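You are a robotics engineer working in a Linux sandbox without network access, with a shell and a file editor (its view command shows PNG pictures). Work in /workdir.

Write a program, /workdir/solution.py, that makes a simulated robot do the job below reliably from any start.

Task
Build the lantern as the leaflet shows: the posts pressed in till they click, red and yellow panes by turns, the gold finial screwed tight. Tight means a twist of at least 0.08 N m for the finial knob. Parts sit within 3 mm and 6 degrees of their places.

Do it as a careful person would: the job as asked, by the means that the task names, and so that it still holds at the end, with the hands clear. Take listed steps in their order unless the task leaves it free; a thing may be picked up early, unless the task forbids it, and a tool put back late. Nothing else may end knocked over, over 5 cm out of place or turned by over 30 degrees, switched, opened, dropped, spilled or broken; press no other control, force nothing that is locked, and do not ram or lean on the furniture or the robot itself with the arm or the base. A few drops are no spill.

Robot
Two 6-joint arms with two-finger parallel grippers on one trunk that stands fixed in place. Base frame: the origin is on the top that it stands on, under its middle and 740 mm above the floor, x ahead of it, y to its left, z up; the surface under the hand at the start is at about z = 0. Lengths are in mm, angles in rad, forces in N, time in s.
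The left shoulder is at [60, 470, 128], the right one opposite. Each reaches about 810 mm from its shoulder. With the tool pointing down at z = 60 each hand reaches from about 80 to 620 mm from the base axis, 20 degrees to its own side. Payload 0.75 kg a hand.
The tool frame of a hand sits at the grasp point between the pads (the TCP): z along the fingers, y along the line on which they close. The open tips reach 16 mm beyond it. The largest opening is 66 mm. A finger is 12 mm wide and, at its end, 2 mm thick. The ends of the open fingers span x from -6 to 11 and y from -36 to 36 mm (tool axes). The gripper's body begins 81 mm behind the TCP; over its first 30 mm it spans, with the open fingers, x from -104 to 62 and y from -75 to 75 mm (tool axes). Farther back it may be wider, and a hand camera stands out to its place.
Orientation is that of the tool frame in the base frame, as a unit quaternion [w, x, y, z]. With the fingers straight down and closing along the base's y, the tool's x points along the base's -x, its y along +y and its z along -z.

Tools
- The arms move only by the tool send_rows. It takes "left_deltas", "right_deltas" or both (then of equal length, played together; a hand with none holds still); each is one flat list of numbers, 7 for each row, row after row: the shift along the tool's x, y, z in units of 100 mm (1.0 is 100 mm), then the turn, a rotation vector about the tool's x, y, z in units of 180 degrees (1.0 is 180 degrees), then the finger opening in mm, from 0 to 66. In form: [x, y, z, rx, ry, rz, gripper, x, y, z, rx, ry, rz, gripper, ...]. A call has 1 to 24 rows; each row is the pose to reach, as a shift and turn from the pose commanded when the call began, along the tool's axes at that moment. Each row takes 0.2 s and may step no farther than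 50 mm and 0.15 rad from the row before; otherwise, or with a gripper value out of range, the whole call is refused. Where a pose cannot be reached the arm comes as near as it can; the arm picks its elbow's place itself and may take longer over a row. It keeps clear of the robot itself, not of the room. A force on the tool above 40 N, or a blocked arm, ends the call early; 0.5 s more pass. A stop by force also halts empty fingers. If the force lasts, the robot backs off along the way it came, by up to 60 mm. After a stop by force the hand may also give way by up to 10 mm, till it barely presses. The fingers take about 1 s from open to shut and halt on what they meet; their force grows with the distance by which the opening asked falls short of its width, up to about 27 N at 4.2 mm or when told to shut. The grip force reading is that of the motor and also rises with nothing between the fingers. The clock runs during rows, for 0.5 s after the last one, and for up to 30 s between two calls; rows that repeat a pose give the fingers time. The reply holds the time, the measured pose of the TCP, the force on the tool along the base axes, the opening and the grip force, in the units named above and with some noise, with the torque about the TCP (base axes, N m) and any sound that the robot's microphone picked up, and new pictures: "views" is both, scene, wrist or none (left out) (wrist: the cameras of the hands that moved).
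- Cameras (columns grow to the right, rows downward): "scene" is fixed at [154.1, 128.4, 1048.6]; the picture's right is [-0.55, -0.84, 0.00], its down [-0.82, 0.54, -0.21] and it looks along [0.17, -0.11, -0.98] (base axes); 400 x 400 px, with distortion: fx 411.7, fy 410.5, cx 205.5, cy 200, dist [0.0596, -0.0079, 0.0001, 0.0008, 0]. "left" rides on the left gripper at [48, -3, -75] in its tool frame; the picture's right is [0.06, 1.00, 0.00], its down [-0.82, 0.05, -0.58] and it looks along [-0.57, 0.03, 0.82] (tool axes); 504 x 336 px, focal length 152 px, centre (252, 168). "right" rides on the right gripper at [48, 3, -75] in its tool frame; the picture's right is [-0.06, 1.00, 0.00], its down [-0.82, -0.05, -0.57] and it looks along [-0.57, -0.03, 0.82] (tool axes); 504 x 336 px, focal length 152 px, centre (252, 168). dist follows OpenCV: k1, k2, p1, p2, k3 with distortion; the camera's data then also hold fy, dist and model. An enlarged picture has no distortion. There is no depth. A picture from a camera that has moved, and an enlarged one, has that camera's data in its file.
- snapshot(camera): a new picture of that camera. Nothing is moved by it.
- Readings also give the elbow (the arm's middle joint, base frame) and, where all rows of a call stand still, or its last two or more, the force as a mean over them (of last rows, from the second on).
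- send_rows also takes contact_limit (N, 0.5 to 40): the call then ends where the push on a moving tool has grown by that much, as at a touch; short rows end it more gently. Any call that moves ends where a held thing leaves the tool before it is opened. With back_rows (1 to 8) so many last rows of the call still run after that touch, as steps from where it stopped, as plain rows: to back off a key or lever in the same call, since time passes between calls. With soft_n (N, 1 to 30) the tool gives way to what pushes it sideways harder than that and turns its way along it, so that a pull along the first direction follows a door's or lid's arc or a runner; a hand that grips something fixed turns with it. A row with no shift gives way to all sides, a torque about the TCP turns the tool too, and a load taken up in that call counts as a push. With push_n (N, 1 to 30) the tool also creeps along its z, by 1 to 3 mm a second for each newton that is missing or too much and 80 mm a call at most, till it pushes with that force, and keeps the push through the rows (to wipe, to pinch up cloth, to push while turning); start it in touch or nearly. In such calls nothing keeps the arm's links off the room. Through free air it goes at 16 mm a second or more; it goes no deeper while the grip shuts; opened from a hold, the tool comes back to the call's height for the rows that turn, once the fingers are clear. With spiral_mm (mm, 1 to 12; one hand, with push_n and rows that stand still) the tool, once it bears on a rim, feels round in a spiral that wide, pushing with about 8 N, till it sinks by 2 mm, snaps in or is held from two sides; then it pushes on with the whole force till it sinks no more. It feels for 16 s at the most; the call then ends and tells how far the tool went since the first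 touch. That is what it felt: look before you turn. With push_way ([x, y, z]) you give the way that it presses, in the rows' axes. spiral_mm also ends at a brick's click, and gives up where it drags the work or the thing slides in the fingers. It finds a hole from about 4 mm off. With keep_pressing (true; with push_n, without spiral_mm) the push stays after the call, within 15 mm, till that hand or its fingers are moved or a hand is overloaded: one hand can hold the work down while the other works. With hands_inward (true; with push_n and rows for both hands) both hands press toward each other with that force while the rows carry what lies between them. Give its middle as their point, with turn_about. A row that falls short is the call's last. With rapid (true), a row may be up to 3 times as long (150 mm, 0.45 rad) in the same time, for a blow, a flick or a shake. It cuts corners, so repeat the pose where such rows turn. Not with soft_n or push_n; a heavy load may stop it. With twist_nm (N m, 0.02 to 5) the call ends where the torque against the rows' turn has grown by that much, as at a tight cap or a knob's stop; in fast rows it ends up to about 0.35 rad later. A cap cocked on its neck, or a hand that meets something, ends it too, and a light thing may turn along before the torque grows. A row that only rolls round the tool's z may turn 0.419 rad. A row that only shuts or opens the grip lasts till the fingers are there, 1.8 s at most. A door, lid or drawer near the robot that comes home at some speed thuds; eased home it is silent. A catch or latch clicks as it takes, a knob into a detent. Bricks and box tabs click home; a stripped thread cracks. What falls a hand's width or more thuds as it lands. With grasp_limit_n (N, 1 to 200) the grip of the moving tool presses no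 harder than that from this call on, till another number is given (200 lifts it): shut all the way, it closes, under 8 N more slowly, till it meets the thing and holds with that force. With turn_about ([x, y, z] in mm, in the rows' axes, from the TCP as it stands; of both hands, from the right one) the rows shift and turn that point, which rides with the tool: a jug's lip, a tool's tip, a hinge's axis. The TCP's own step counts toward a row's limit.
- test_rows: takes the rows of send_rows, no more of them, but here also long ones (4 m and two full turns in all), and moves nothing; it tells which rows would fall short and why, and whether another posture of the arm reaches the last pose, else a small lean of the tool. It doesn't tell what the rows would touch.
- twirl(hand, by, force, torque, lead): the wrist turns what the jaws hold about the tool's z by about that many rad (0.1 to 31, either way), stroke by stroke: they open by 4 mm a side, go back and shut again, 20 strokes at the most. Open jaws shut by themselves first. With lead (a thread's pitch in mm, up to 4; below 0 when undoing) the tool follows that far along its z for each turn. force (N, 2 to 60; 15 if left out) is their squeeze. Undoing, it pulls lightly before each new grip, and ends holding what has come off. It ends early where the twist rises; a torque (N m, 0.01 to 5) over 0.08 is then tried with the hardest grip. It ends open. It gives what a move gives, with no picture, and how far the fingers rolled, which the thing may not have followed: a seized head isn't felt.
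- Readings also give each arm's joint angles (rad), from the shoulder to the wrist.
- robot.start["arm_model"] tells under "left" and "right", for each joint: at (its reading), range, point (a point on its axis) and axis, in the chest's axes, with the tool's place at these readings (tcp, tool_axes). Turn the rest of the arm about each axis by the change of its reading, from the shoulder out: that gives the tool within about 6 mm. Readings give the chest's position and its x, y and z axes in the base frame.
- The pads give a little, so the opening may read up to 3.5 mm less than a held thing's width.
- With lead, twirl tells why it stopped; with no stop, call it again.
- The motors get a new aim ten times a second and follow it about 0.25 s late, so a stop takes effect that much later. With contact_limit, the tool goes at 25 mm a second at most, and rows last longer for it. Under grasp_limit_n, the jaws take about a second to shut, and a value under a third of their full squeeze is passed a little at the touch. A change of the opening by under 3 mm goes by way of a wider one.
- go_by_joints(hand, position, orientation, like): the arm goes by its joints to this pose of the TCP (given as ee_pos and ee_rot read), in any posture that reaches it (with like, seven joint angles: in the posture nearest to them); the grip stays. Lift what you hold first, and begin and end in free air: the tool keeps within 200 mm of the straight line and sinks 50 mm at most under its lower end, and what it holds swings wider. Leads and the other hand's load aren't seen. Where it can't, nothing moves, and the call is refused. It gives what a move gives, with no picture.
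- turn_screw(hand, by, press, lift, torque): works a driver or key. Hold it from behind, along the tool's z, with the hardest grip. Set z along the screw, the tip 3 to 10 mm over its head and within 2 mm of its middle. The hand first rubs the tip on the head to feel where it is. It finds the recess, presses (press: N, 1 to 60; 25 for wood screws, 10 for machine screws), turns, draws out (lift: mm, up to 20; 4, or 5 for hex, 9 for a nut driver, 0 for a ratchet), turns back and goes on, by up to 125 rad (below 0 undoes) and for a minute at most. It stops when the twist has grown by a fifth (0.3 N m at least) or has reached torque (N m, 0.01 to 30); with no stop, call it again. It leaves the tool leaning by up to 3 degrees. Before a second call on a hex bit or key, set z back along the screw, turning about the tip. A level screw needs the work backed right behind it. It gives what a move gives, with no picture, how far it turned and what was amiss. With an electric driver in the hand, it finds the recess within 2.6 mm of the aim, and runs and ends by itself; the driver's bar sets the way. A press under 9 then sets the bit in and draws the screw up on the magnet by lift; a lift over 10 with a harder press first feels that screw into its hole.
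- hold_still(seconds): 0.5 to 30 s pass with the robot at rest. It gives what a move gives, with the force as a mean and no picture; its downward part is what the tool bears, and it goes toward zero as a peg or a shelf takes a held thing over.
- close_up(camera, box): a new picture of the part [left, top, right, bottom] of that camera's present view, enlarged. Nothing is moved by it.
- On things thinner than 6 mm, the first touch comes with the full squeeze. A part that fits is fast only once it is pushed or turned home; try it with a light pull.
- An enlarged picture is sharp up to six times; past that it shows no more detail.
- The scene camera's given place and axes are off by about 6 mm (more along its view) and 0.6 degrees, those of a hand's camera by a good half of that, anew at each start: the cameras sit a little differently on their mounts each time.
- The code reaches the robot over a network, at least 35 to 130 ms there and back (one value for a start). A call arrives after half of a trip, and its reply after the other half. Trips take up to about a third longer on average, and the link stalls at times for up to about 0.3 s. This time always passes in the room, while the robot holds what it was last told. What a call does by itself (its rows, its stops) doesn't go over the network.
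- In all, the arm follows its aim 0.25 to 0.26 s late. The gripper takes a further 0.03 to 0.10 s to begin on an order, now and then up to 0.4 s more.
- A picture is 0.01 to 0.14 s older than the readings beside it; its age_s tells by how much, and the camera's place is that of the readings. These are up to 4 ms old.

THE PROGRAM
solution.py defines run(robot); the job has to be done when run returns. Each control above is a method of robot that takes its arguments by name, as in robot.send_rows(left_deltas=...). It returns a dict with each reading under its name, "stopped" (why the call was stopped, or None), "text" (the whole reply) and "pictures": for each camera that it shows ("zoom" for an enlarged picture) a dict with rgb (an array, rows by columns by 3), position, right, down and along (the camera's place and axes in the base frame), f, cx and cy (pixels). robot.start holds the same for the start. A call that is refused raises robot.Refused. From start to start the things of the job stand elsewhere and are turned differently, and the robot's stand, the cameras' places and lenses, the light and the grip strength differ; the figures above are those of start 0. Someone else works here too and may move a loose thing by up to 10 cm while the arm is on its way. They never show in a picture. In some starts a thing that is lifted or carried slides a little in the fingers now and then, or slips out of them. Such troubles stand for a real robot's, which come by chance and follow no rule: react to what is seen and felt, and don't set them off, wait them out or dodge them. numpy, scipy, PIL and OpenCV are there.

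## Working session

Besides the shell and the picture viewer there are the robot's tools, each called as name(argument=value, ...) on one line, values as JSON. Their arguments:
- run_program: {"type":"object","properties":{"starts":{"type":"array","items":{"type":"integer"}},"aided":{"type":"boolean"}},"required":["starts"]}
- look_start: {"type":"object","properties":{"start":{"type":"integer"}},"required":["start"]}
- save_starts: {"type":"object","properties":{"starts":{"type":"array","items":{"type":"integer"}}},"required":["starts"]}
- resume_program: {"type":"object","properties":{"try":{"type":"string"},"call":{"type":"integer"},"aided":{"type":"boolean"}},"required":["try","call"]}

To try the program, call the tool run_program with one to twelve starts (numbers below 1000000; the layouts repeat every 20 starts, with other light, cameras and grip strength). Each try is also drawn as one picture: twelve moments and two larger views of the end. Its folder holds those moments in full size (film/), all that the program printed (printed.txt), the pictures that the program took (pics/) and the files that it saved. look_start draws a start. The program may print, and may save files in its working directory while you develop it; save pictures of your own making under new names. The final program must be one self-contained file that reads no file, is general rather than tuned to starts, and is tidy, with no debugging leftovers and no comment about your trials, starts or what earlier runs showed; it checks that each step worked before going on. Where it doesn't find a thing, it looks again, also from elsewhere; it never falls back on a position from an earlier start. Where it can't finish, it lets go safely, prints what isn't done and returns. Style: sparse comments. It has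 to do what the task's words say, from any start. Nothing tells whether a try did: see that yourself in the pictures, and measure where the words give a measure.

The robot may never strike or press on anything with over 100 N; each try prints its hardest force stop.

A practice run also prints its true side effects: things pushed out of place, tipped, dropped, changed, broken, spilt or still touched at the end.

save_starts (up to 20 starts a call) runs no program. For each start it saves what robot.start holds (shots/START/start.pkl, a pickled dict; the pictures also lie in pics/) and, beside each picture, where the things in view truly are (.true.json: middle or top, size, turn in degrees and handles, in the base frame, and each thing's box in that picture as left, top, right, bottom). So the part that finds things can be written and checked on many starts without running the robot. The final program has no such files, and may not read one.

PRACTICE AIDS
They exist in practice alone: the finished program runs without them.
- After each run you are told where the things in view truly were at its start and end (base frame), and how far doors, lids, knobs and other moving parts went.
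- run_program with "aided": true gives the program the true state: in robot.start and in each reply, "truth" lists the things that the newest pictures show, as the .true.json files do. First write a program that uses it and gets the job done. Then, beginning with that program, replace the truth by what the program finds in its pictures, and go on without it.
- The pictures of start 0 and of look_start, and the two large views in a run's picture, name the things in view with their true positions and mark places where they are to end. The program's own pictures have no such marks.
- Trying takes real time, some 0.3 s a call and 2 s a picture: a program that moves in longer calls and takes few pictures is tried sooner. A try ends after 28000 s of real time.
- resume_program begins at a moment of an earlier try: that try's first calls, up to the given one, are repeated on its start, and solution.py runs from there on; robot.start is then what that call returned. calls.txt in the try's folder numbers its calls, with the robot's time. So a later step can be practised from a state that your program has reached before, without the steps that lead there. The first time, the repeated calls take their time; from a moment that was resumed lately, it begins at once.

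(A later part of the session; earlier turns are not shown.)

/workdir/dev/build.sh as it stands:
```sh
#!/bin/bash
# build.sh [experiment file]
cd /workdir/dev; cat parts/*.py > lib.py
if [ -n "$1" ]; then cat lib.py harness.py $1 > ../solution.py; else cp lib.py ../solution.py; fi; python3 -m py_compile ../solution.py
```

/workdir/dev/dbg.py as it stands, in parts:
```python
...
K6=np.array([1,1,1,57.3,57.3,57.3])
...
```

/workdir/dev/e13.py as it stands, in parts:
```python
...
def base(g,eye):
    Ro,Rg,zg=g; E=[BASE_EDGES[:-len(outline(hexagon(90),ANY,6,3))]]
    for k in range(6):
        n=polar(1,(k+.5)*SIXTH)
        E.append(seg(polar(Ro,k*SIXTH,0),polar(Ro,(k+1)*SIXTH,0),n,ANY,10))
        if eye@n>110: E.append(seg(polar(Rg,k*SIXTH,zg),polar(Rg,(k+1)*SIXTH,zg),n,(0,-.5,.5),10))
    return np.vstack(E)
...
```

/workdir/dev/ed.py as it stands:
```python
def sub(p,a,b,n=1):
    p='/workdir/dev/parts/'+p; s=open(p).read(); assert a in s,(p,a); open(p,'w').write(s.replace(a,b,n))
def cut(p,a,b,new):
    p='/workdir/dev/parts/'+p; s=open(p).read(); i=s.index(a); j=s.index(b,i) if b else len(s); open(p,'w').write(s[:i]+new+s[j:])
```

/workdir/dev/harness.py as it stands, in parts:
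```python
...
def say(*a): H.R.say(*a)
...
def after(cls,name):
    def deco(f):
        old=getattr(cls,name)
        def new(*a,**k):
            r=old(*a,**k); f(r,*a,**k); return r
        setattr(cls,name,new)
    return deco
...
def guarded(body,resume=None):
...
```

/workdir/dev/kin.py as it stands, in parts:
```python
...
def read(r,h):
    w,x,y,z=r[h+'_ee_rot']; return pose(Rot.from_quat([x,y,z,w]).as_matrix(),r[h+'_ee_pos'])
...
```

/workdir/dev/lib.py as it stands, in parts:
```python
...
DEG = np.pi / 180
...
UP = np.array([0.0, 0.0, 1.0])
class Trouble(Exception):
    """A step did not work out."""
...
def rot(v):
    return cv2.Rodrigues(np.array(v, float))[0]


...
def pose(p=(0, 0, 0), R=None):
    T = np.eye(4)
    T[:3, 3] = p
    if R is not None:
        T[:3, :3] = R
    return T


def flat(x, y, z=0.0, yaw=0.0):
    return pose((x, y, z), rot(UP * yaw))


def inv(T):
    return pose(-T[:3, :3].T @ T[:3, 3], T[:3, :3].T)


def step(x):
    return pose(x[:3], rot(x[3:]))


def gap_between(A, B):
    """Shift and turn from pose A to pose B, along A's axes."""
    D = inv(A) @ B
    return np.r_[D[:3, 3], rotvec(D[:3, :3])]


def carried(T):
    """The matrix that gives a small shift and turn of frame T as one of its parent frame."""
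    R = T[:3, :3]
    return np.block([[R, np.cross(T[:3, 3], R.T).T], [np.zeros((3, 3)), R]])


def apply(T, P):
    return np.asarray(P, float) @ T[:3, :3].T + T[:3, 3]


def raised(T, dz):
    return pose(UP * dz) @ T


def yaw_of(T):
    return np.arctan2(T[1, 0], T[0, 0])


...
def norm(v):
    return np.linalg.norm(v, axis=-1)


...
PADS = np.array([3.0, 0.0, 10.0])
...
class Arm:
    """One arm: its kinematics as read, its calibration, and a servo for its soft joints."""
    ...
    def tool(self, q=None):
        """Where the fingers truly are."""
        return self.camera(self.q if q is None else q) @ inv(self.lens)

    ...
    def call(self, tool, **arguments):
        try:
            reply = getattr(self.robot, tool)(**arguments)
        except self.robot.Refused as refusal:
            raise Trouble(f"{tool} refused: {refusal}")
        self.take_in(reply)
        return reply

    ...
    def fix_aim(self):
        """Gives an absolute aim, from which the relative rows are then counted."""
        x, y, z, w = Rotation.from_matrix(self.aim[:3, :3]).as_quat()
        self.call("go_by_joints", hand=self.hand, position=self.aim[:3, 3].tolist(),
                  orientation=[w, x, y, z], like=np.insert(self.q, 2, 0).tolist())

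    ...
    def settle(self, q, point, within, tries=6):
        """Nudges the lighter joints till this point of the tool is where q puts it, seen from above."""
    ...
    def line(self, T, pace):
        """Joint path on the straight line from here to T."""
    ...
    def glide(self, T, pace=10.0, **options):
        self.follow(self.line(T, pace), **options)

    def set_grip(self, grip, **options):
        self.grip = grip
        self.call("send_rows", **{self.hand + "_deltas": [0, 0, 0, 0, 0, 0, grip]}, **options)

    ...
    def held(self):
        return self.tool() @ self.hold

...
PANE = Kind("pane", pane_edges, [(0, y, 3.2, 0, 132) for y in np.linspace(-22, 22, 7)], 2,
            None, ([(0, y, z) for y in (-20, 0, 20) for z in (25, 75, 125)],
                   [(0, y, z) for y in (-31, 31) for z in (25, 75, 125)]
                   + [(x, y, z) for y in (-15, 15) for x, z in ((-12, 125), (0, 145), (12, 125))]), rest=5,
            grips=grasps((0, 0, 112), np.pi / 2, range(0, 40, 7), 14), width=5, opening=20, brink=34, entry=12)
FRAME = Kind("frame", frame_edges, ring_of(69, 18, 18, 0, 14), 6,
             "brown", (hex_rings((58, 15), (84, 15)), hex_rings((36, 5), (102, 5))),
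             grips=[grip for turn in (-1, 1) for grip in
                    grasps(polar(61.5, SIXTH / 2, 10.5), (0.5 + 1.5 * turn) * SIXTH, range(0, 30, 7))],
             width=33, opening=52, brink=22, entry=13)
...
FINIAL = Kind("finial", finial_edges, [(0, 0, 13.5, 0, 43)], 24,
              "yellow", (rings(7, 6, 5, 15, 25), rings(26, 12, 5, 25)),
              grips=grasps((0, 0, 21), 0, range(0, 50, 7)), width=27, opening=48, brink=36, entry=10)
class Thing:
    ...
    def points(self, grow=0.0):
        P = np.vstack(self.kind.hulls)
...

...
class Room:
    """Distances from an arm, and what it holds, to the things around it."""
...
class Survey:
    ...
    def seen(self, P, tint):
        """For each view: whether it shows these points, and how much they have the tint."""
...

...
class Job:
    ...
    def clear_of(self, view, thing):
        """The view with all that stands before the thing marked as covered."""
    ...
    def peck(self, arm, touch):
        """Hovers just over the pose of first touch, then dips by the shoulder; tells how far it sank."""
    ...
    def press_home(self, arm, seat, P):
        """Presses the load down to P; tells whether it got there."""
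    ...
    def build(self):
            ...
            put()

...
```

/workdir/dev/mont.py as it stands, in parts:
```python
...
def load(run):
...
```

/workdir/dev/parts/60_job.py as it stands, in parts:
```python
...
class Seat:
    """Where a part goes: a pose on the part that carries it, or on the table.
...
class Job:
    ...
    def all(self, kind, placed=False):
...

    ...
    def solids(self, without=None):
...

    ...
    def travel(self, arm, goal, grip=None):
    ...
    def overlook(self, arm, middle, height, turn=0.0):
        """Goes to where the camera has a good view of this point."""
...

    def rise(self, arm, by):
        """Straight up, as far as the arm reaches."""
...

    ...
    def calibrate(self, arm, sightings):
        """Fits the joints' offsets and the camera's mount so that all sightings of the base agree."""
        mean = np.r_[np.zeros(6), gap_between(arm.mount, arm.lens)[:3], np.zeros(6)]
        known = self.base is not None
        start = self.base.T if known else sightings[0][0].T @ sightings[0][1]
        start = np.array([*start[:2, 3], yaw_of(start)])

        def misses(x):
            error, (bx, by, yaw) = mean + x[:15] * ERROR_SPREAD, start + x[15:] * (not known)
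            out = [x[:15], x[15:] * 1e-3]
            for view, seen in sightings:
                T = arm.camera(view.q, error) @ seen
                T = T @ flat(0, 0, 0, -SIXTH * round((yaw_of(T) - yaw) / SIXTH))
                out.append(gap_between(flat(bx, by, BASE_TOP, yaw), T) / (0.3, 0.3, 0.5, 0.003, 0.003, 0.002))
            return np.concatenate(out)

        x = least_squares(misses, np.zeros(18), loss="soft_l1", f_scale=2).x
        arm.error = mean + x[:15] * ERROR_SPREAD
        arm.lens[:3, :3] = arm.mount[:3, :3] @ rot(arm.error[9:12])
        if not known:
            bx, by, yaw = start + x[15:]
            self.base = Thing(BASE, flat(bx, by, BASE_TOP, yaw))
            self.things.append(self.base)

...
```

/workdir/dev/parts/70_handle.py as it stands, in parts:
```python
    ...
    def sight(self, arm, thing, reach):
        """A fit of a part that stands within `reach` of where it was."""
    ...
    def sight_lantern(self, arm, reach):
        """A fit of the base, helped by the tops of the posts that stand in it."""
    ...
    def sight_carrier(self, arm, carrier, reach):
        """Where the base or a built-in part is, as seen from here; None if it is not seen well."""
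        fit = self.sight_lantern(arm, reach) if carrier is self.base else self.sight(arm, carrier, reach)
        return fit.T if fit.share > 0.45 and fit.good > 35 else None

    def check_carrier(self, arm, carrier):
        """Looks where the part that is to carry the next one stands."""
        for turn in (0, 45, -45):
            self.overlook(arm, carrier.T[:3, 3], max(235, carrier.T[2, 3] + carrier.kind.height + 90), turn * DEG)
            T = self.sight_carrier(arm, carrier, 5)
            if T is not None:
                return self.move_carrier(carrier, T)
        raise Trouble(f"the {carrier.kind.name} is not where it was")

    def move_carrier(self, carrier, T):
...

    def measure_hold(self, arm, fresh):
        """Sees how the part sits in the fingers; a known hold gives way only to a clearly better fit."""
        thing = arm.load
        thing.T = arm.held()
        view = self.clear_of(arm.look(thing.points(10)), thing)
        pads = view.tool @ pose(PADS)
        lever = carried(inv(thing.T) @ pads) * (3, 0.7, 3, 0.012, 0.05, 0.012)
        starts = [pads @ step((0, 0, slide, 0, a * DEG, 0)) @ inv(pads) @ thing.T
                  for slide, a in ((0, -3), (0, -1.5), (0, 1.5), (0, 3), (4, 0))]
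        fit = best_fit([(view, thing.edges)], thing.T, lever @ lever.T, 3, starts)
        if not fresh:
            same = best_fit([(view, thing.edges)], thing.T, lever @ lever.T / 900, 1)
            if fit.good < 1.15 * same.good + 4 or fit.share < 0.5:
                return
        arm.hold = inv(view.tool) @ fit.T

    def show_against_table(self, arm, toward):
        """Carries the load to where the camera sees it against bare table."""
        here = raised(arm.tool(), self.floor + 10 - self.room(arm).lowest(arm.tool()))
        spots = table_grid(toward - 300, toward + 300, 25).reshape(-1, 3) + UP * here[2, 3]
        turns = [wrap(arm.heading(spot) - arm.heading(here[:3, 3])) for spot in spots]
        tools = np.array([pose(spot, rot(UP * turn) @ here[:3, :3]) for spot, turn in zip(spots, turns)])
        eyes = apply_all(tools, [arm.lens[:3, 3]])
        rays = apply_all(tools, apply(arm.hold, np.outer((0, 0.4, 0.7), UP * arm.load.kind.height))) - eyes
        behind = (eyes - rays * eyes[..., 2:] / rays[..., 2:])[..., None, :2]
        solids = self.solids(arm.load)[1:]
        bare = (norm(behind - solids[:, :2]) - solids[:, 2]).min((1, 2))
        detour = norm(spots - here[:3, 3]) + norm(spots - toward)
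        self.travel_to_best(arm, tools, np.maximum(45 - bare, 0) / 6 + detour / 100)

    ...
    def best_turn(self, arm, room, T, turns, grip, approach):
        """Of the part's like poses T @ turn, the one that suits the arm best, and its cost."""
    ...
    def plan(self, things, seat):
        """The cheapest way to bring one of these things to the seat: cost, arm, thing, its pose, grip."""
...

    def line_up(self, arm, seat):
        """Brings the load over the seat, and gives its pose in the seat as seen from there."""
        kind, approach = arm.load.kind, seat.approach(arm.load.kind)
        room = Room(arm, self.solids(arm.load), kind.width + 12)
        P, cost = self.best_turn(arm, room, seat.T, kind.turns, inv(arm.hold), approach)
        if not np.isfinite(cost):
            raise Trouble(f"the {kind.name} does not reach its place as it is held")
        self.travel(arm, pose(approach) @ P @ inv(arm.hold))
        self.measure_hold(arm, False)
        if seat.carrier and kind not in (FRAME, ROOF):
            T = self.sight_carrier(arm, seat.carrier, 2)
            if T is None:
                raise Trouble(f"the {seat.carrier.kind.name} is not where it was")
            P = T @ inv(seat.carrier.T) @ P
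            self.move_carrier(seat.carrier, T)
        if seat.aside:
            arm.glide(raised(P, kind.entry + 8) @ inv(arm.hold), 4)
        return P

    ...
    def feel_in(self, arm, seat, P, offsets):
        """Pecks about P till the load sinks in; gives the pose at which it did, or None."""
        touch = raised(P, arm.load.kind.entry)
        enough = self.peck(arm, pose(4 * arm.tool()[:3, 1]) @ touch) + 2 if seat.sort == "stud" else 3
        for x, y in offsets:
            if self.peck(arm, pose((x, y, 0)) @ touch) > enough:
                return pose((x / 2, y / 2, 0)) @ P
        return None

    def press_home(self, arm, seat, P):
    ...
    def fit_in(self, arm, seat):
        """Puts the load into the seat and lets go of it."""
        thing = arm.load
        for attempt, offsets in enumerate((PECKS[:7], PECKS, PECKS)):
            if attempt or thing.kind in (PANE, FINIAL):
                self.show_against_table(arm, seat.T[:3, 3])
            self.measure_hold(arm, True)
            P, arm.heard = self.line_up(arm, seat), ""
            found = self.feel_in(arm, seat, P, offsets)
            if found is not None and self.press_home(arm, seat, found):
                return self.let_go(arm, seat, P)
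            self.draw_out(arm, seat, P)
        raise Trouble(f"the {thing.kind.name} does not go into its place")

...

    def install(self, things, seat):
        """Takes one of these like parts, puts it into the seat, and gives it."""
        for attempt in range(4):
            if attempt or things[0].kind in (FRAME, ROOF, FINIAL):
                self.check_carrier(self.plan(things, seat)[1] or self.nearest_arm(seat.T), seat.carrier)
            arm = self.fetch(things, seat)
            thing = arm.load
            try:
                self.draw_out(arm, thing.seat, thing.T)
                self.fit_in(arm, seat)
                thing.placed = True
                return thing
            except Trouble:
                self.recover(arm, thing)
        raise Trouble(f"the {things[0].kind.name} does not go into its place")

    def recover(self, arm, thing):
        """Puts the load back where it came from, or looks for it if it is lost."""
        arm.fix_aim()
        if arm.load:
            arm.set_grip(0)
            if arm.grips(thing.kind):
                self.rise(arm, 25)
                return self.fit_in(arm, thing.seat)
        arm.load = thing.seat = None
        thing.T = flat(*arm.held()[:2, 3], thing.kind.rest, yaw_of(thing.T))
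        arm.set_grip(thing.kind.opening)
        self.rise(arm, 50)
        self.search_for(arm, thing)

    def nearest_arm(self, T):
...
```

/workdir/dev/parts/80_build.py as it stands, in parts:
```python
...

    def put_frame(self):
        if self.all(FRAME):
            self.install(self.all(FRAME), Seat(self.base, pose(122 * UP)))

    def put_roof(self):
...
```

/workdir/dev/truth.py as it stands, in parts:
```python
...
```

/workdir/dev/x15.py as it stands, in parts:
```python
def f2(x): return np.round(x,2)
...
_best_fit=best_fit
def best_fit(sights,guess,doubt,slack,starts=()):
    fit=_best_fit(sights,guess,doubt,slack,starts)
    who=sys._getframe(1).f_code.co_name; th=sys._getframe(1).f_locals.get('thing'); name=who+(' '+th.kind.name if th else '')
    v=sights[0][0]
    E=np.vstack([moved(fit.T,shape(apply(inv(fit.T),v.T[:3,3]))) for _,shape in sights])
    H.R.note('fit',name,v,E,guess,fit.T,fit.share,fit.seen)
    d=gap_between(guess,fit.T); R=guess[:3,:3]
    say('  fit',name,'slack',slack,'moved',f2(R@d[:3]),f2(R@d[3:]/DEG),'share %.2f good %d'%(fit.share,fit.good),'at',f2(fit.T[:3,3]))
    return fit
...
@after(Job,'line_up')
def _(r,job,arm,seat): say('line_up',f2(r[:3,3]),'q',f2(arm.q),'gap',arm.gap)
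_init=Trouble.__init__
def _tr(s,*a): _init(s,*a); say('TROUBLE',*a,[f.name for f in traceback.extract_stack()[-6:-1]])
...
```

resume_program(try="025_start4", call=368, aided=true)

```text
start 4: the program ran to its end; ended at 828 s after 198 calls; force stops 0; side effects: lantern pane is still touched; picture: runs/026_start4/film.png
truly, at the start (base frame, mm): electric candle middle [607.0, 242.0, 36.0], turned -68.0 degrees; red pane middle [403.0, -292.0, 71.0], turned -99.0 degrees; yellow pane middle [388.0, -370.0, 71.0], turned -99.0 degrees; red pane middle [445.0, -298.0, 71.0], turned -99.0 degrees; yellow pane middle [432.0, -377.0, 71.0], turned -99.0 degrees; red pane middle [489.0, -305.0, 71.0], turned -99.0 degrees; yellow pane middle [476.0, -384.0, 71.0], turned -99.0 degrees; lantern frame middle [184.0, 174.0, 7.0], turned -162.0 degrees; lantern roof middle [137.0, -305.0, 35.0], turned 161.0 degrees; lantern post middle [385.0, 274.0, 79.0], turned 77.0 degrees; lantern post middle [373.0, 223.0, 79.0], turned 77.0 degrees; lantern post middle [361.0, 173.0, 79.0], turned 77.0 degrees; lantern post middle [436.0, 262.0, 79.0], turned 77.0 degrees; lantern post middle [424.0, 211.0, 79.0], turned 77.0 degrees; lantern post middle [412.0, 161.0, 79.0], turned 77.0 degrees; finial knob middle [452.0, 95.0, 22.0], turned 101.0 degrees
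truly, at the end (base frame, mm): electric candle middle [282.0, -72.0, 54.0], turned -110.0 degrees; red pane middle [307.0, -22.0, 84.0], turned -27.0 degrees; yellow pane middle [250.0, -22.0, 84.0], turned -148.0 degrees; red pane middle [228.0, -73.0, 96.0], turned -89.0 degrees; yellow pane middle [432.0, -377.0, 71.0], turned -99.0 degrees; red pane middle [489.0, -305.0, 71.0], turned -99.0 degrees; yellow pane middle [476.0, -384.0, 71.0], turned -99.0 degrees; lantern frame middle [184.0, 174.0, 7.0], turned -162.0 degrees; lantern roof middle [137.0, -305.0, 35.0], turned 161.0 degrees; lantern post middle [225.0, -108.0, 92.0], turned 34.0 degrees; lantern post middle [285.0, -139.0, 92.0], turned 49.0 degrees; lantern post middle [343.0, -103.0, 92.0], turned 64.0 degrees; lantern post middle [340.0, -35.0, 92.0], turned 48.0 degrees; lantern post middle [222.0, -40.0, 92.0], turned 50.0 degrees; lantern post middle [279.0, -4.0, 92.0], turned 64.0 degrees; finial knob middle [452.0, 95.0, 22.0], turned 101.0 degrees
RuntimeError: end
```

```bash
cd /workdir/runs; cut -c1-170 026_start4/trace.txt | head -110
```

```text
[368 605s] checkpoint 9
[368 605s] === install pane 9
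[371 611s]   fit sight pane slack 6 moved [0.39 2.13 0.4 ] [-0.25 -1.51  1.29] share 0.95 good 108 at [ 458.16 -296.57    5.4 ]
[373 614s]   fit sight pane slack 2.5 moved [ 0.26  1.24 -0.8 ] [ 0.08 -0.03 -0.29] share 1.00 good 130 at [ 458.41 -295.33    4.6 ]
[375 618s] take pane red right True gap 3.9 lean 7 hold dev [-0.   -0.6   0.53  0.06 -0.   -0.  ]
[379 624s]   fit measure_hold pane slack 3 moved [-0.78 -2.08  1.17] [-0.43  0.03 -0.13] share 0.99 good 124 at [ 436.42 -224.78   89.54]
[382 630s]   fit measure_hold pane slack 3 moved [-0.21  0.06 -0.08] [-0.02  0.09  0.03] share 0.80 good 99 at [207.78 -68.71  48.92]
[382 630s]   fit measure_hold pane slack 1 moved [-0.02  0.02  0.  ] [-0.    0.01 -0.  ] share 0.79 good 98 at [207.96 -68.75  49.  ]
[383 630s]   fit sight_lantern slack 2.5 moved [-0.04 -0.69 -0.06] [-0.13 -0.1   0.94] share 0.78 good 206 at [296.27 -70.09  29.94]
[384 634s] line_up [237.41 -70.88  17.83] q [ 1.13  0.22  1.53  0.05  1.34 -0.41] gap 3.9
[386 637s]   peck 6.02 off [-0.87 -0.64]
[387 639s]   press 1 short [ 0.17  0.36 -0.63]  F [1.5, 5.0, 7.0] gap 3.9
[389 640s] held top 1.08 1.0 pads [  1.87   3.02 109.82] gap 3.9 [[226.0, -72.0, 84.0]]
[391 641s] M0 open top -0.05 0.75 pads [  1.82   2.93 109.89] gap 18.9 [[225.0, -72.0, 84.0]]
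[393 642s] held top 1.07 1.0 pads [  1.93   2.99 110.08] gap 3.9 [[226.0, -72.0, 84.0]]
[395 644s]   half top -0.11 0.8 pads [  1.95   3.08 110.22] gap 7.8 [[225.0, -72.0, 84.0]]
[397 645s] M1 open top -4.7 0.9 pads [  1.97   3.15 110.33] gap 18.9 [[222.0, -72.0, 84.0]]
[401 651s]   peck 6.17 off [-0.59 -0.  ]
[402 654s]   press 1 short [ 0.14  0.84 -0.09]  F [1.0, 2.3, 6.6] gap 3.9
[404 654s] held top 1.04 0.95 pads [  1.82   3.44 110.36] gap 3.9 [[226.0, -72.0, 84.0]]
[409 660s] M2 open top -5.24 0.88 pads [  1.84   3.7  110.81] gap 19.5 [[222.0, -72.0, 84.0]]
[411 661s] held top 1.15 1.0 pads [  1.94   3.73 110.98] gap 3.9 [[226.0, -72.0, 84.0]]
[413 662s] M0 open top 2.33 0.77 pads [  1.95   3.74 111.09] gap 18.9 [[227.0, -72.0, 84.0]]
[420 671s]   peck 4.73 off [-0.44  0.41]
[421 673s]   press 1 short [0.46 1.41 0.9 ]  F [0.5, 1.3, 6.3] gap 3.9
[423 674s] held top 0.93 0.94 pads [  1.76   3.78 111.03] gap 3.9 [[226.0, -72.0, 84.0]]
[425 676s]   half top -0.11 0.87 pads [  1.73   3.73 111.19] gap 7.8 [[225.0, -72.0, 84.0]]
[427 677s] M1 open top -5.75 0.96 pads [  1.73   3.83 111.32] gap 18.9 [[222.0, -72.0, 84.0]]
[429 678s] held top 0.94 0.89 pads [  1.76   3.87 111.45] gap 3.9 [[226.0, -72.0, 84.0]]
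[434 683s] M2 open top -5.7 0.87 pads [  1.95   4.3  112.16] gap 19.5 [[222.0, -72.0, 84.0]]
[441 692s]   peck 5.74 off [-1.47  0.01]
[442 695s]   press 1 short [0.66 1.72 1.71]  F [2.4, 5.4, 10.7] gap 3.9
[444 695s] held top 1.18 0.89 pads [  1.91   4.31 112.07] gap 3.9 [[226.0, -72.0, 84.0]]
[446 697s] M0 open top 2.88 0.85 pads [  1.92   4.42 112.31] gap 18.9 [[227.0, -72.0, 84.0]]
[448 698s] held top 1.27 1.0 pads [  1.96   4.5  112.46] gap 3.9 [[226.0, -72.0, 84.0]]
[450 699s]   half top -0.32 0.96 pads [  1.97   4.52 112.58] gap 8.1 [[225.0, -72.0, 84.0]]
[452 700s] M1 open top -5.23 0.85 pads [  2.27   4.63 112.88] gap 18.9 [[222.0, -72.0, 84.0]]
[459 710s]   peck 6.01 off [-1.96  0.42]
[460 712s]   press 1 short [0.99 2.68 2.57]  F [2.4, 6.3, 12.1] gap 3.9
[461 714s]   press 3 short [0.89 2.68 2.57]  F [-0.6, 0.0, 9.5] gap 3.9
[463 715s] held top 1.11 1.0 pads [  1.77   4.4  112.82] gap 3.9 [[226.0, -72.0, 84.0]]
[468 720s] M2 open top -0.64 0.82 pads [  1.7    4.45 113.57] gap 19.5 [[224.0, -72.0, 84.0]]
[470 721s] held top 0.98 0.95 pads [  1.7    4.54 113.71] gap 3.9 [[226.0, -72.0, 84.0]]
[472 722s] M0 open top 3.19 0.88 pads [  1.72   4.59 113.83] gap 18.9 [[227.0, -72.0, 84.0]]
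[479 731s]   peck 6.28 off [-1.55  1.7 ]
[480 733s]   press 1 short [0.8  3.02 3.37]  F [3.4, 5.9, 12.2] gap 3.9
[481 736s]   press 3 short [0.71 3.42 3.39]  F [1.9, 3.7, 12.7] gap 3.9
[483 736s] held top 0.94 0.89 pads [  1.7    5.06 113.91] gap 3.9 [[226.0, -72.0, 84.0]]
[485 738s]   half top -0.53 0.79 pads [  1.71   5.11 114.04] gap 8.1 [[225.0, -72.0, 84.0]]
[487 739s] M1 open top -4.89 0.89 pads [  1.82   5.16 114.24] gap 18.9 [[222.0, -72.0, 84.0]]
[489 740s] held top 1.07 1.0 pads [  1.82   5.25 114.37] gap 3.9 [[226.0, -72.0, 84.0]]
[494 745s] M2 open top -0.5 0.82 pads [  1.78   5.3  114.97] gap 18.9 [[225.0, -72.0, 84.0]]
[501 754s]   peck 5.27 off [-2.81  1.17]
[502 756s]   press 1 short [0.35 3.1  4.26]  F [1.6, 4.5, 13.4] gap 3.9
[503 758s]   press 3 short [0.53 3.57 4.33]  F [-2.0, -2.4, 8.9] gap 3.9
[505 759s] held top 1.17 1.0 pads [  1.79   4.63 114.62] gap 3.9 [[225.0, -73.0, 84.0]]
[507 760s] M0 open top -0.92 0.85 pads [  1.8    4.67 114.83] gap 18.9 [[224.0, -73.0, 84.0]]
[509 761s] held top 1.03 1.0 pads [  1.72   4.71 114.94] gap 3.9 [[225.0, -73.0, 84.0]]
[511 763s]   half top -0.45 0.9 pads [  1.71   4.82 115.15] gap 8.1 [[224.0, -73.0, 84.0]]
[513 764s] M1 open top 2.18 0.72 pads [  1.56   4.84 115.22] gap 18.9 [[226.0, -73.0, 84.0]]
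[520 773s]   peck -5.05 off [1.77 3.74]
[521 776s]   press 1 short [ 4.74  8.31 16.88]  F [2.2, 1.7, 24.1] gap 4.2
[522 779s]   press 3 short [ 4.92  8.55 16.84]  F [0.7, -0.8, 25.2] gap 4.2
[524 780s] held top 4.25 0.52 pads [  4.46   6.81 127.11] gap 4.2 [[228.0, -71.0, 96.0]]
[529 784s] M2 open top 2.33 0.78 pads [  4.55   6.79 127.55] gap 19.5 [[229.0, -71.0, 96.0]]
[531 786s] held top 3.56 0.27 pads [  4.56   6.8  127.66] gap 3.9 [[229.0, -71.0, 96.0]]
[533 787s] M0 open top 2.12 0.75 pads [  4.41   6.85 127.7 ] gap 18.9 [[229.0, -71.0, 96.0]]
[540 796s]   peck -5.61 off [1.69 4.23]
[541 799s]   press 1 short [ 5.03  9.36 17.44]  F [2.4, 2.1, 23.8] gap 4.2
[542 802s]   press 3 short [ 4.78  9.25 17.41]  F [0.5, 1.4, 26.8] gap 4.2
[544 802s] held top 3.71 0.56 pads [  4.09   7.33 127.71] gap 4.2 [[228.0, -72.0, 96.0]]
[546 804s]   half top 5.4 0.37 pads [  4.13   7.36 127.94] gap 8.1 [[229.0, -72.0, 96.0]]
[548 805s] M1 open top 9.22 0.54 pads [  4.13   7.48 128.08] gap 18.9 [[233.0, -72.0, 96.0]]
[550 806s] held top 3.84 0.51 pads [  4.26   7.49 128.25] gap 3.9 [[229.0, -72.0, 96.0]]
[555 812s] M2 open top -5.17 0.3 pads [  4.24   7.62 128.88] gap 19.5 [[225.0, -72.0, 96.0]]
[562 821s]   peck -6.15 off [1.34 4.79]
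[563 824s]   press 1 short [ 4.79 10.   18.05]  F [-2.0, -4.1, 20.2] gap 4.2
[564 827s]   press 3 short [ 4.66  9.99 18.03]  F [2.3, 2.5, 26.6] gap 4.2
[566 828s] held top 3.69 0.37 pads [  3.88   7.66 128.74] gap 4.2 [[228.0, -73.0, 96.0]]
[566 828s] Traceback (most recent call last):
  File "solution.py", line 1674, in run
    try: body(job)
         ~~~~^^^^^
  File "solution.py", line 1702, in body
    job.build()
    ~~~~~~~~~^^
  File "solution.py", line 1638, in build
    put()
    ~~~^^
  File "solution.py", line 1565, in put_panes
    self.install(panes, seat)
    ~~~~~~~~~~~~^^^^^^^^^^^^^
  File "<string>", line 37, in install
  File "solution.py", line 1515, in install
    self.fit_in(arm, seat)
    ~~~~~~~~~~~^^^^^^^^^^^
  File "solution.py", line 1494, in fit_in
    return self.let_go(arm, seat, P)
           ~~~~~~~~~~~^^^^^^^^^^^^^^
  File "solution.py", line 1699, in let_go
    raise RuntimeError('end')
RuntimeError: end

[566 828s] checkpoint fail
[566 828s] real time 331 cpu 9
```

```bash
cd /workdir/dev; cat > x16.py <<'EOF'
exec(open('/workdir/dev/x15.py').read().split('def body')[0])
def let_go(job,arm,seat,P):
    thing,arm.load=arm.load,None
    thing.T=P; thing.sunk=12; grip=inv(arm.hold)
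    def look():
        v=arm.look(thing.points(12))
        fit=_best_fit([(job.clear_of(v,thing),thing.edges)],P,(0.5,1,1,.005,.04,.01),3,[P@step((0,0,0,0,a*DEG,0)) for a in(-3.5,-2,2,3.5)])
        return float(f2(apply(inv(P)@fit.T,(0,0,112))[0]))
    for k in range(15):
        tilt=(0,1.2,-1.2,0.7,-0.7)[k%5]; slow=k>=5 and k<10
        arm.load=thing; arm.hold=step(gap_between(arm.tool(),P@grip)*(1,0,1,0,0,0))@inv(grip)
        Q=P@step((0.8*np.sign(tilt),0,0,0,tilt*DEG,0))
        arm.glide(raised(P,17)@inv(arm.hold),7); arm.fix_aim(); job.peck(arm,raised(P,12)); job.press_home(arm,seat,Q); arm.load=None; thing.T=P
        out=[look()]; pads=f2(apply(inv(P)@arm.tool(),PADS)); foot=f2((inv(P)@arm.held())[:3,3])
        for g in ((7.5,11,19) if slow else (19,)):
            arm.set_grip(g); out.append(look()); out.append(look()); arm.call('hold_still',seconds=1.5); out.append(look())
        say('TILT',tilt,'pads',pads,'foot',foot,out)
        arm.set_grip(0,grasp_limit_n=200)
    raise RuntimeError('end')
Job.let_go=let_go
def body(job):
    job.build()
run=guarded(body,'/workdir/runs/025_start4/cp_9.pkl')
EOF
./build.sh x16.py
```

```text
(no output)
```

resume_program(try="025_start4", call=368)

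```text
start 4: the program ran to its end; ended at 910 s after 292 calls; force stops 0; side effects: lantern pane is still touched; picture: runs/027_start4/film.png
truly, at the start (base frame, mm): electric candle middle [607.0, 242.0, 36.0], turned -68.0 degrees; red pane middle [403.0, -292.0, 71.0], turned -99.0 degrees; yellow pane middle [388.0, -370.0, 71.0], turned -99.0 degrees; red pane middle [445.0, -298.0, 71.0], turned -99.0 degrees; yellow pane middle [432.0, -377.0, 71.0], turned -99.0 degrees; red pane middle [489.0, -305.0, 71.0], turned -99.0 degrees; yellow pane middle [476.0, -384.0, 71.0], turned -99.0 degrees; lantern frame middle [184.0, 174.0, 7.0], turned -162.0 degrees; lantern roof middle [137.0, -305.0, 35.0], turned 161.0 degrees; lantern post middle [385.0, 274.0, 79.0], turned 77.0 degrees; lantern post middle [373.0, 223.0, 79.0], turned 77.0 degrees; lantern post middle [361.0, 173.0, 79.0], turned 77.0 degrees; lantern post middle [436.0, 262.0, 79.0], turned 77.0 degrees; lantern post middle [424.0, 211.0, 79.0], turned 77.0 degrees; lantern post middle [412.0, 161.0, 79.0], turned 77.0 degrees; finial knob middle [452.0, 95.0, 22.0], turned 101.0 degrees
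truly, at the end (base frame, mm): electric candle middle [284.0, -71.0, 54.0], turned -112.0 degrees; red pane middle [310.0, -22.0, 84.0], turned -29.0 degrees; yellow pane middle [253.0, -20.0, 84.0], turned -149.0 degrees; red pane middle [226.0, -72.0, 84.0], turned -89.0 degrees; yellow pane middle [432.0, -377.0, 71.0], turned -99.0 degrees; red pane middle [489.0, -305.0, 71.0], turned -99.0 degrees; yellow pane middle [476.0, -384.0, 71.0], turned -99.0 degrees; lantern frame middle [184.0, 174.0, 7.0], turned -162.0 degrees; lantern roof middle [137.0, -305.0, 35.0], turned 161.0 degrees; lantern post middle [226.0, -106.0, 92.0], turned 32.0 degrees; lantern post middle [285.0, -139.0, 92.0], turned 48.0 degrees; lantern post middle [343.0, -104.0, 92.0], turned 63.0 degrees; lantern post middle [342.0, -36.0, 92.0], turned 46.0 degrees; lantern post middle [224.0, -38.0, 92.0], turned 48.0 degrees; lantern post middle [283.0, -3.0, 92.0], turned 62.0 degrees; finial knob middle [452.0, 95.0, 22.0], turned 101.0 degrees
RuntimeError: end
```

```bash
cd /workdir/runs; grep -E "TILT|press|TROUBLE" 027_start4/trace.txt | cut -c1-190
```

```text
[388 640s]   press 1 short [ 0.88  0.4  -0.5 ]  F [1.6, 1.9, 6.1] gap 3.9
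[397 651s]   press 1 short [1.6  0.19 0.19]  F [2.9, 5.5, 9.8] gap 3.9
[404 656s] TILT 0 pads [  2.83   2.69 110.5 ] foot [2.06 0.55 0.24] [1.96, 3.81, 3.8, 3.66]
[413 668s]   press 1 short [0.03 0.08 0.29]  F [1.3, 1.0, 5.1] gap 3.9
[420 672s] TILT 1.2 pads [  4.19   3.53 111.21] foot [1.39 0.47 0.2 ] [3.73, 3.91, 3.94, 4.04]
[429 684s]   press 1 short [ 2.62  0.18 -0.28]  F [4.1, 5.2, 10.1] gap 3.9
[436 689s] TILT -1.2 pads [  1.42   4.18 111.51] foot [ 2.56  0.53 -0.26] [0.36, 0.52, 0.58, 0.34]
[445 701s]   press 1 short [0.58 0.49 0.39]  F [0.8, 1.5, 6.7] gap 3.9
[452 706s] TILT 0.7 pads [  3.36   4.91 112.4 ] foot [1.69 0.33 0.27] [2.57, 3.35, 3.34, 3.36]
[461 718s]   press 1 short [1.48 0.33 0.8 ]  F [1.8, 1.6, 4.3] gap 3.9
[468 722s] TILT -0.7 pads [  0.97   5.76 113.87] foot [1.47 0.96 0.67] [-0.04, -5.16, -5.0, -5.33]
[477 735s]   press 1 short [ 1.28  0.07 -0.11]  F [3.8, 6.3, 8.6] gap 3.9
[494 747s] TILT 0 pads [  2.57   6.67 114.46] foot [1.86 0.27 0.07] [1.61, 0.22, 0.39, 3.13, 3.49, 3.57, 3.41, 3.34, 3.61, 3.46]
[503 759s]   press 1 short [0.17 0.28 0.26]  F [-0.5, 0.0, 3.3] gap 3.9
[520 770s] TILT 1.2 pads [  4.46   7.58 116.07] foot [1.19 0.19 0.12] [3.54, 4.05, 4.25, 4.0, 4.01, 4.21, 3.99, 4.31, 4.13, 4.19]
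[526 780s]   press 1 short [ 2.09  0.36 -0.01]  F [3.7, 5.8, 11.7] gap 3.9
[543 791s] TILT -1.2 pads [  0.91   8.97 117.51] foot [ 1.8   0.55 -0.02] [-0.01, 0.51, 0.59, 0.44, 0.36, 0.53, 0.51, 0.48, 0.65, 0.4]
[549 801s]   press 1 short [ 0.73  0.19 -0.01]  F [1.2, 3.8, 9.9] gap 3.9
[566 812s] TILT 0.7 pads [  4.13   9.91 119.12] foot [2.31 0.57 0.2 ] [3.19, 3.3, 3.44, 3.3, 3.28, 3.53, 3.01, 3.3, 3.16, 2.96]
[572 822s]   press 1 short [2.17 0.57 0.19]  F [4.1, 6.6, 9.5] gap 3.9
[589 834s] TILT -0.7 pads [  1.23  11.   119.94] foot [1.98 0.91 0.34] [0.36, -0.55, 1.73, 1.72, 0.23, 0.34, 0.28, 0.28, 1.0, 0.23]
[595 844s]   press 1 short [1.31 0.51 0.17]  F [3.8, 6.1, 9.8] gap 3.9
[602 848s] TILT 0 pads [  2.48  12.58 121.16] foot [1.72 0.74 0.29] [1.44, 3.67, 3.78, 3.56]
[608 858s]   press 1 short [0.04 0.05 0.02]  F [1.2, 3.3, 7.8] gap 3.9
[615 862s] TILT 1.2 pads [  4.75  12.98 121.7 ] foot [ 1.64  0.52 -0.05] [3.69, 3.76, 3.93, 4.02]
[624 874s]   press 1 short [ 2.78  0.8  -0.32]  F [3.5, 5.9, 9.1] gap 3.9
[631 878s] TILT -1.2 pads [  1.02  14.13 122.37] foot [ 2.45  1.2  -0.17] [0.02, -5.99, -5.85, -5.96]
[637 888s]   press 1 short [0.13 0.53 0.03]  F [-0.4, 0.4, 6.1] gap 3.9
[644 893s] TILT 0.7 pads [  3.36  14.77 122.75] foot [ 1.4   0.25 -0.08] [2.36, -2.96, -2.81, -2.96]
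[652 904s]   press 1 short [ 2.03  0.63 -0.4 ]  F [4.2, 6.2, 10.5] gap 3.9
[659 908s] TILT -0.7 pads [  1.53  15.7  123.29] foot [ 1.72  0.98 -0.13] [0.67, 0.44, 0.24, 0.12]
```

```bash
cd /workdir/dev; python3 - <<'EOF'
from ed import *
sub('60_job.py','''        arm.lens[:3, :3] = arm.mount[:3, :3] @ rot(arm.error[9:12])
''','''        tips = pose(PADS)
        arm.lens = tips @ pose(R=arm.mount[:3, :3] @ rot(arm.error[9:12]) @ arm.lens[:3, :3].T) @ inv(tips) @ arm.lens
''')
sub('70_handle.py','''        fit = self.sight_lantern(arm, reach) if carrier is self.base else self.sight(arm, carrier, reach)
        return fit.T if fit.share > 0.45 and fit.good > 35 else None
''','''        for reach in (reach, 9):
            fit = self.sight_lantern(arm, reach) if carrier is self.base else self.sight(arm, carrier, reach)
            if fit.share > 0.55 and fit.good > 15:
                return fit.T
        return None
''')
cut('70_handle.py','    def measure_hold','    def show_against_table','''    def sight_load(self, arm):
        """The best fit of the part in the fingers, and whether it is clearly better than the known hold."""
        thing = arm.load
        thing.T = arm.held()
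        sights = [(self.clear_of(arm.look(thing.points(12)), thing), thing.edges)]
        pads = arm.tool() @ pose(PADS)
        lever = carried(inv(thing.T) @ pads) * (3, 0.7, 3, 0.012, 0.05, 0.012)
        doubt = lever @ lever.T

        def slid(slides, turns):
            return [pads @ step((0, 0, slide, 0, a * DEG, 0)) @ inv(pads) @ thing.T for slide in slides for a in turns]

        fit = best_fit(sights, thing.T, doubt, 3, slid((0, 4), (-3, -1.5, 0, 1.5, 3)))
        if fit.share < 0.6:
            fit = best_fit(sights, thing.T, 4 * doubt, 3, [fit.T] + slid((-4, 0, 4, 8, 12), range(-12, 13, 3)))
        same = best_fit(sights, thing.T, doubt / 900, 1)
        moved_by = norm(fit.T[:3, 3] - thing.T[:3, 3])
        return inv(arm.tool()) @ fit.T, fit.good > 1.15 * same.good + 4 and fit.share > 0.5 and moved_by > 0.8

''')
sub('70_handle.py','''    def line_up(self, arm, seat):
        """Brings the load over the seat, and gives its pose in the seat as seen from there."""
        kind, approach = arm.load.kind, seat.approach(arm.load.kind)
        room = Room(arm, self.solids(arm.load), kind.width + 12)
        P, cost = self.best_turn(arm, room, seat.T, kind.turns, inv(arm.hold), approach)
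        if not np.isfinite(cost):
            raise Trouble(f"the {kind.name} does not reach its place as it is held")
        self.travel(arm, pose(approach) @ P @ inv(arm.hold))
        self.measure_hold(arm, False)
''','''    def line_up(self, arm, seat, show):
        """Brings the load over the seat, and gives its pose in the seat as seen from there."""
        kind, approach = arm.load.kind, seat.approach(arm.load.kind)
        room = Room(arm, self.solids(arm.load), kind.width + 12)
        for again in (False, True):
            if show or again:
                self.show_against_table(arm, seat.T[:3, 3])
            arm.hold = self.sight_load(arm)[0]
            room = Room(arm, room.solids, kind.width + 12)
            P, cost = self.best_turn(arm, room, seat.T, kind.turns, inv(arm.hold), approach)
            if not np.isfinite(cost):
                raise Trouble(f"the {kind.name} does not reach its place as it is held")
            self.travel(arm, pose(approach) @ P @ inv(arm.hold))
            hold, has_slid = self.sight_load(arm)
            if not has_slid:
                break
        else:
            if norm((hold - arm.hold)[:3, 3]) > 2.5:
                arm.hold = hold
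''')
sub('70_handle.py','''            room = Room(arm, room.solids, kind.width + 12)
''','')
sub('70_handle.py','''            if attempt or thing.kind in (PANE, FINIAL):
                self.show_against_table(arm, seat.T[:3, 3])
            self.measure_hold(arm, True)
            P, arm.heard = self.line_up(arm, seat), ""
''','''            P, arm.heard = self.line_up(arm, seat, attempt or thing.kind in (PANE, FINIAL)), ""
''')
sub('70_handle.py','''            if self.peck(arm, pose((x, y, 0)) @ touch) > enough:
                return pose((x / 2, y / 2, 0)) @ P
        return None
''','''            sunk = self.peck(arm, pose((x, y, 0)) @ touch)
            if sunk > enough:
                return pose((x / 2, y / 2, 0)) @ P
            if sunk < -4 or norm((arm.held() - touch)[:2, 3] - (x, y)) > 5:
                break
        return None
''')
sub('70_handle.py','''    def install(self, things, seat):''','''    def sight_seated(self, arm, thing):
        """How far a part's middle is seen from where it belongs, along its own axes; None if it is not seen."""
        view = self.clear_of(arm.look(thing.points(12)), thing)
        lean = 0.04 if thing.kind is PANE else 0.01
        starts = [raised(thing.T, dz) @ step((0, 0, 0, 0, a * lean, 0)) for dz in (0, 6) for a in (-1.6, -0.8, 0, 0.8, 1.6)]
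        fit = best_fit([(view, thing.edges)], thing.T, (0.8, 0.8, 3, 0.01, lean, 0.01), 3, starts)
        middle = UP * thing.kind.height / 2
        return apply(inv(thing.T) @ fit.T, middle) - middle if fit.share > 0.45 else None

    def install(self, things, seat):''')
sub('70_handle.py','''                self.fit_in(arm, seat)
                thing.placed = True
                return thing
            except Trouble:
                self.recover(arm, thing)
''','''                self.fit_in(arm, seat)
                self.confirm(arm, thing)
                thing.placed = True
                return thing
            except Trouble:
                self.recover(arm, thing)
''')
sub('70_handle.py','''    def install(self, things, seat):''','''    def confirm(self, arm, thing):
        """Makes sure that the part has stayed in its seat."""
        if thing.seat.sort != "rest":
            return
        for turn in (None, 0, 50):
            if turn is not None:
                self.check_carrier(arm, self.base, turn)
            off = self.sight_seated(arm, thing)
            if off is not None and off[2] < 4:
                return
        raise Trouble(f"the {thing.kind.name} is not in its place")

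    def install(self, things, seat):''')
sub('70_handle.py','''    def check_carrier(self, arm, carrier):
        """Looks where the part that is to carry the next one stands."""
        for turn in (0, 45, -45):
            self.overlook(arm, carrier.T[:3, 3], max(235, carrier.T[2, 3] + carrier.kind.height + 90), turn * DEG)
''','''    def check_carrier(self, arm, carrier, turn=0):
        """Looks where the part that is to carry the next one stands."""
        height = max([235] + [t.T[2, 3] + t.kind.height + 90 for t in self.things if t.seat and t.T[2, 3] > 100])
        for turn in (turn, turn - 45, turn + 45):
            self.overlook(arm, carrier.T[:3, 3], height, turn * DEG)
''')
sub('70_handle.py','''        arm.load = thing.seat = None
        thing.T = flat(*arm.held()[:2, 3], thing.kind.rest, yaw_of(thing.T))
''','''            thing.T = arm.held()
        arm.load = thing.seat = None
        thing.T = flat(*thing.T[:2, 3], thing.kind.rest, yaw_of(thing.T))
''')
sub('80_build.py','''    def put_frame(self):''','''    def straighten_panes(self):
        """A pane may tip against the wall of its slot; such panes are stood upright."""
        for turn in (0, 30, -30):
            arm = self.busy or self.nearest_arm(self.base.T)
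            self.check_carrier(arm, self.base, turn)
            offs = {pane: self.sight_seated(arm, pane) for pane in self.all(PANE, True)}
            leaning = [pane for pane, off in offs.items() if off is None or abs(off[0]) > 1.4]
            for pane in leaning:
                self.steady(pane)
            if not leaning:
                break

    def steady(self, pane):
        """Brings the fingers round the pane and shuts them till it just has play, so that it rights itself."""
        _, arm, _, pane.T, grip = self.plan([pane], Seat(None, pane.T))
        self.travel(arm, raised(pane.T @ grip, PANE.brink + 10), 28)
        arm.glide(pane.T @ grip, 8)
        bias = 0.0
        for _ in range(5):
            T = self.sight_carrier(arm, self.base, 2)
            if T is None:
                break
            goal = T @ inv(self.base.T) @ pane.T @ pose((bias, 0, 0)) @ grip
            self.move_carrier(self.base, T)
            off = self.sight_seated(arm, pane)
            if off is None or abs(off[0]) < 1.2:
                break
            bias -= 0.3 * np.sign(off[0])
            arm.settle(arm.line(goal, 50)[-1], PADS, 0.35)
            for opening in (6.2, 22):
                arm.set_grip(opening)
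                arm.call("hold_still", seconds=1)
        arm.set_grip(28)
        self.rise(arm, PANE.brink + 5)

    def put_frame(self):''')
sub('80_build.py','''        if self.all(FRAME):
''','''        if self.all(FRAME):
            self.straighten_panes()
''')
s=open('x15.py').read()
s=s.replace("def _(r,job,arm,seat): say('line_up'","def _(r,job,arm,seat,show): say('line_up'")
s=s.replace("_init=Trouble","@after(Job,'sight_seated')\ndef _(r,job,arm,thing): say('seated',thing.kind.name,f2(thing.T[:2,3]),None if r is None else f2(r))\n@after(Job,'sight_load')\ndef _(r,job,arm): say('load',f2(gap_between(arm.hold,r[0])*K6),r[1])\n_init=Trouble")
s=s.replace("    say('  fit',name,","    if slack==1: say('  same',fit.good); return fit\n    say('  fit',name,")
open('x15.py','w').write(s)
EOF
./build.sh x15.py; cat sim.py
```

```text
"""kinematic dry run on all layouts: planning only"""
from dbg import *
from truth import truth
import time,sys,traceback
BASEY={}
def make(s):
    st=pickle.load(open(f'../shots/{s}/start.pkl','rb')); job=Job(Fake(st))
    try:
        j=cp(f'{RUN}_start{s}','cal')
    except Exception: j=None
    return job,j
RUN='024'
def survey(s):
    job=cp(f'{RUN}_start{s}','cal')
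    V=[n[5] for n in notes(f'{RUN}_start{s}') if n[1]=='survey' and n[4][1]==0]; W={}
    for h in('left','right'):
        P=apply(job.base.T,rings(115,40,-30))
        W[h]=np.median(np.vstack([n[2].sample(log_colours(n[2]),n[2].pixels(P)[None])[0][n[2].shows(P)] for n in notes(f'{RUN}_start{s}') if n[1]=='sight' and n[2].arm==h]),0)
    for v in V: v.table=W[v.arm]; v.covered[285:]=255
    job.decoys=[]; job.busy=None; job.clutter=np.zeros((0,5)); job.base.seat=None
    job.take_stock(V); job.floor=80.
    return job
log=[]
def follow(s,path,grip=None,**o):
    s.q=path[-1]
    if grip is not None: s.gap=grip
Arm.follow=follow; Arm.fix_aim=Arm.relax=lambda s:None; Arm.settle=lambda *a:None
def set_grip(s,g,**o): s.gap=g or 20
Arm.set_grip=set_grip
def grips(s,k): s.gap=k.width-1; return True
Arm.grips=grips
def press(s,T,*a): s.q=s.line(T,3)[-1]; s.heard='snap'
Arm.press=press
def roll(s,by,*a,**k): s.q=s.q+np.eye(6)[5]*by; return True,.3
Arm.roll=roll
class F:
    def __init__(s,T): s.T=T; s.share=1; s.good=99
Job.sight=lambda j,a,t,r:F(t.T); Job.sight_lantern=lambda j,a,r:F(j.base.T); Job.measure_hold=lambda *a:None
_peck=Job.peck; n=[0]
def peck(j,a,t): r=_peck(j,a,t); n[0]+=a.load.kind is FINIAL; return r-(5 if a.load.kind is FINIAL and n[0]%2==1 else 0)
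Job.peck=peck
_way=Room.way
def way(r,*a):
    t=time.time()
    try: c=_way(r,*a); return c
    finally:
        if time.time()-t>2: log.append('SLOW%.0f'%(time.time()-t))
Room.way=way
_take=Job.take
def take(j,a,t,g):
    log.append('%s:%s%.0f'%(a.hand[0].upper(),t.kind.name[:3],np.arccos(min(1,-g[2,2]))/DEG*-np.sign(g[2,0])))
    try: return _take(j,a,t,g)
    except Trouble as e: log.append('TAKE!'+str(e)); raise ValueError
Job.take=take
def recover(j,a,t): raise ValueError(traceback.format_exc().splitlines()[-1])
Job.recover=recover
if __name__=='__main__':
  for s in map(int,sys.argv[1:]):
    t0=time.time(); f=f'/tmp/j{s}.pkl'; import os
    if not os.path.exists(f): tools.dump(survey(s),open(f,'wb'))
    job=tools.undump(vars(lib),open(f,'rb')); t1=time.time(); log.clear()
    try: job.build(); job.withdraw()
    except Exception as e: log.append(repr(e))
    print(s,job.base.T[:2,3].round(),'%.0fs %.0fs'%(t1-t0,time.time()-t1),' '.join(log),flush=True)
```

```bash
cd /workdir/dev; python3 - <<'EOF'
from ed import *
sub('80_build.py','''        _, arm, _, pane.T, grip = self.plan([pane], Seat(None, pane.T))
        self.travel''','''        _, arm, _, T, grip = self.plan([pane], Seat(None, pane.T))
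        if arm is None:
            return
        pane.T = T
        self.travel''')
s=open('sim.py').read()
s=s.replace("Job.measure_hold=lambda *a:None","Job.sight_load=lambda j,a:(a.hold,False); Arm.call=lambda *a,**k:None\ncount={}\ndef seated(j,a,t):\n    count[t]=count.get(t,0)+1; return np.array([3.*(count[t] in (2,3)),0,0])\nJob.sight_seated=seated")
s=s.replace("np.arccos(min(1,-g[2,2]))/DEG*-np.sign(g[2,0])","np.arccos(min(1,-g[2,2]))/DEG")
open('sim.py','w').write(s)
EOF
./build.sh x15.py; (python3 sim.py 0 1 2 3 5 & python3 sim.py 6 7 8 9; wait) 2>&1 | cut -c1-300
```

```text
6 [293. -73.] 0s 8s R:can7 L:pos36 L:pos36 L:pos24 L:pos24 L:pos12 L:pos12 R:pan7 L:pan14 R:pan7 R:pan7 R:pan7 R:pan7 R:pan7 L:fra21 R:roo7 L:fin35
0 [280. -72.] 0s 11s R:can14 L:pos36 L:pos30 L:pos24 L:pos18 L:pos12 L:pos12 R:pan7 L:pan14 R:pan7 R:pan7 R:pan7 R:pan28 R:pan7 L:fra14 R:roo7 R:fin14
7 [292. -23.] 0s 11s R:can28 L:pos24 L:pos24 L:pos12 L:pos12 L:pos12 L:pos12 R:pan7 L:pan14 R:pan14 R:pan7 R:pan7 R:pan14 R:pan14 L:fra7 R:roo7 L:fin28
1 [280. -73.] 0s 9s L:can7 L:pos36 L:pos36 L:pos24 L:pos18 L:pos12 L:pos12 R:pan7 L:pan14 R:pan7 R:pan7 R:pan7 R:pan7 R:pan7 L:fra21 R:roo7 R:fin21
8 [284. -23.] 0s 11s L:can7 L:pos24 L:pos24 L:pos12 L:pos12 L:pos12 L:pos12 R:pan7 L:pan14 R:pan14 SLOW3 R:pan7 R:pan7 R:pan7 R:pan14 L:fra7 R:roo14 L:fin35
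2 [298. -23.] 0s 10s R:can7 L:pos24 L:pos24 L:pos12 L:pos12 L:pos12 L:pos12 R:pan7 L:pan14 R:pan14 R:pan7 R:pan7 R:pan7 R:pan14 L:fra0 R:roo14 L:fin28
9 [285. -72.] 0s 9s R:can7 L:pos36 L:pos30 L:pos24 L:pos18 L:pos12 L:pos12 R:pan7 L:pan14 R:pan7 R:pan7 R:pan7 R:pan7 R:pan7 L:fra14 R:roo7 R:fin14
3 [284. -18.] 0s 10s L:can7 L:pos24 L:pos24 L:pos12 L:pos12 L:pos12 L:pos12 R:pan7 L:pan14 R:pan14 R:pan7 R:pan7 R:pan7 R:pan14 L:fra7 R:roo14 R:fin14
5 [295. -73.] 0s 10s R:can7 L:pos36 L:pos36 L:pos24 L:pos24 L:pos24 L:pos30 R:pan7 L:pan14 R:pan7 R:pan7 R:pan7 R:pan7 R:pan7 R:fra14 R:roo7 R:fin35
```

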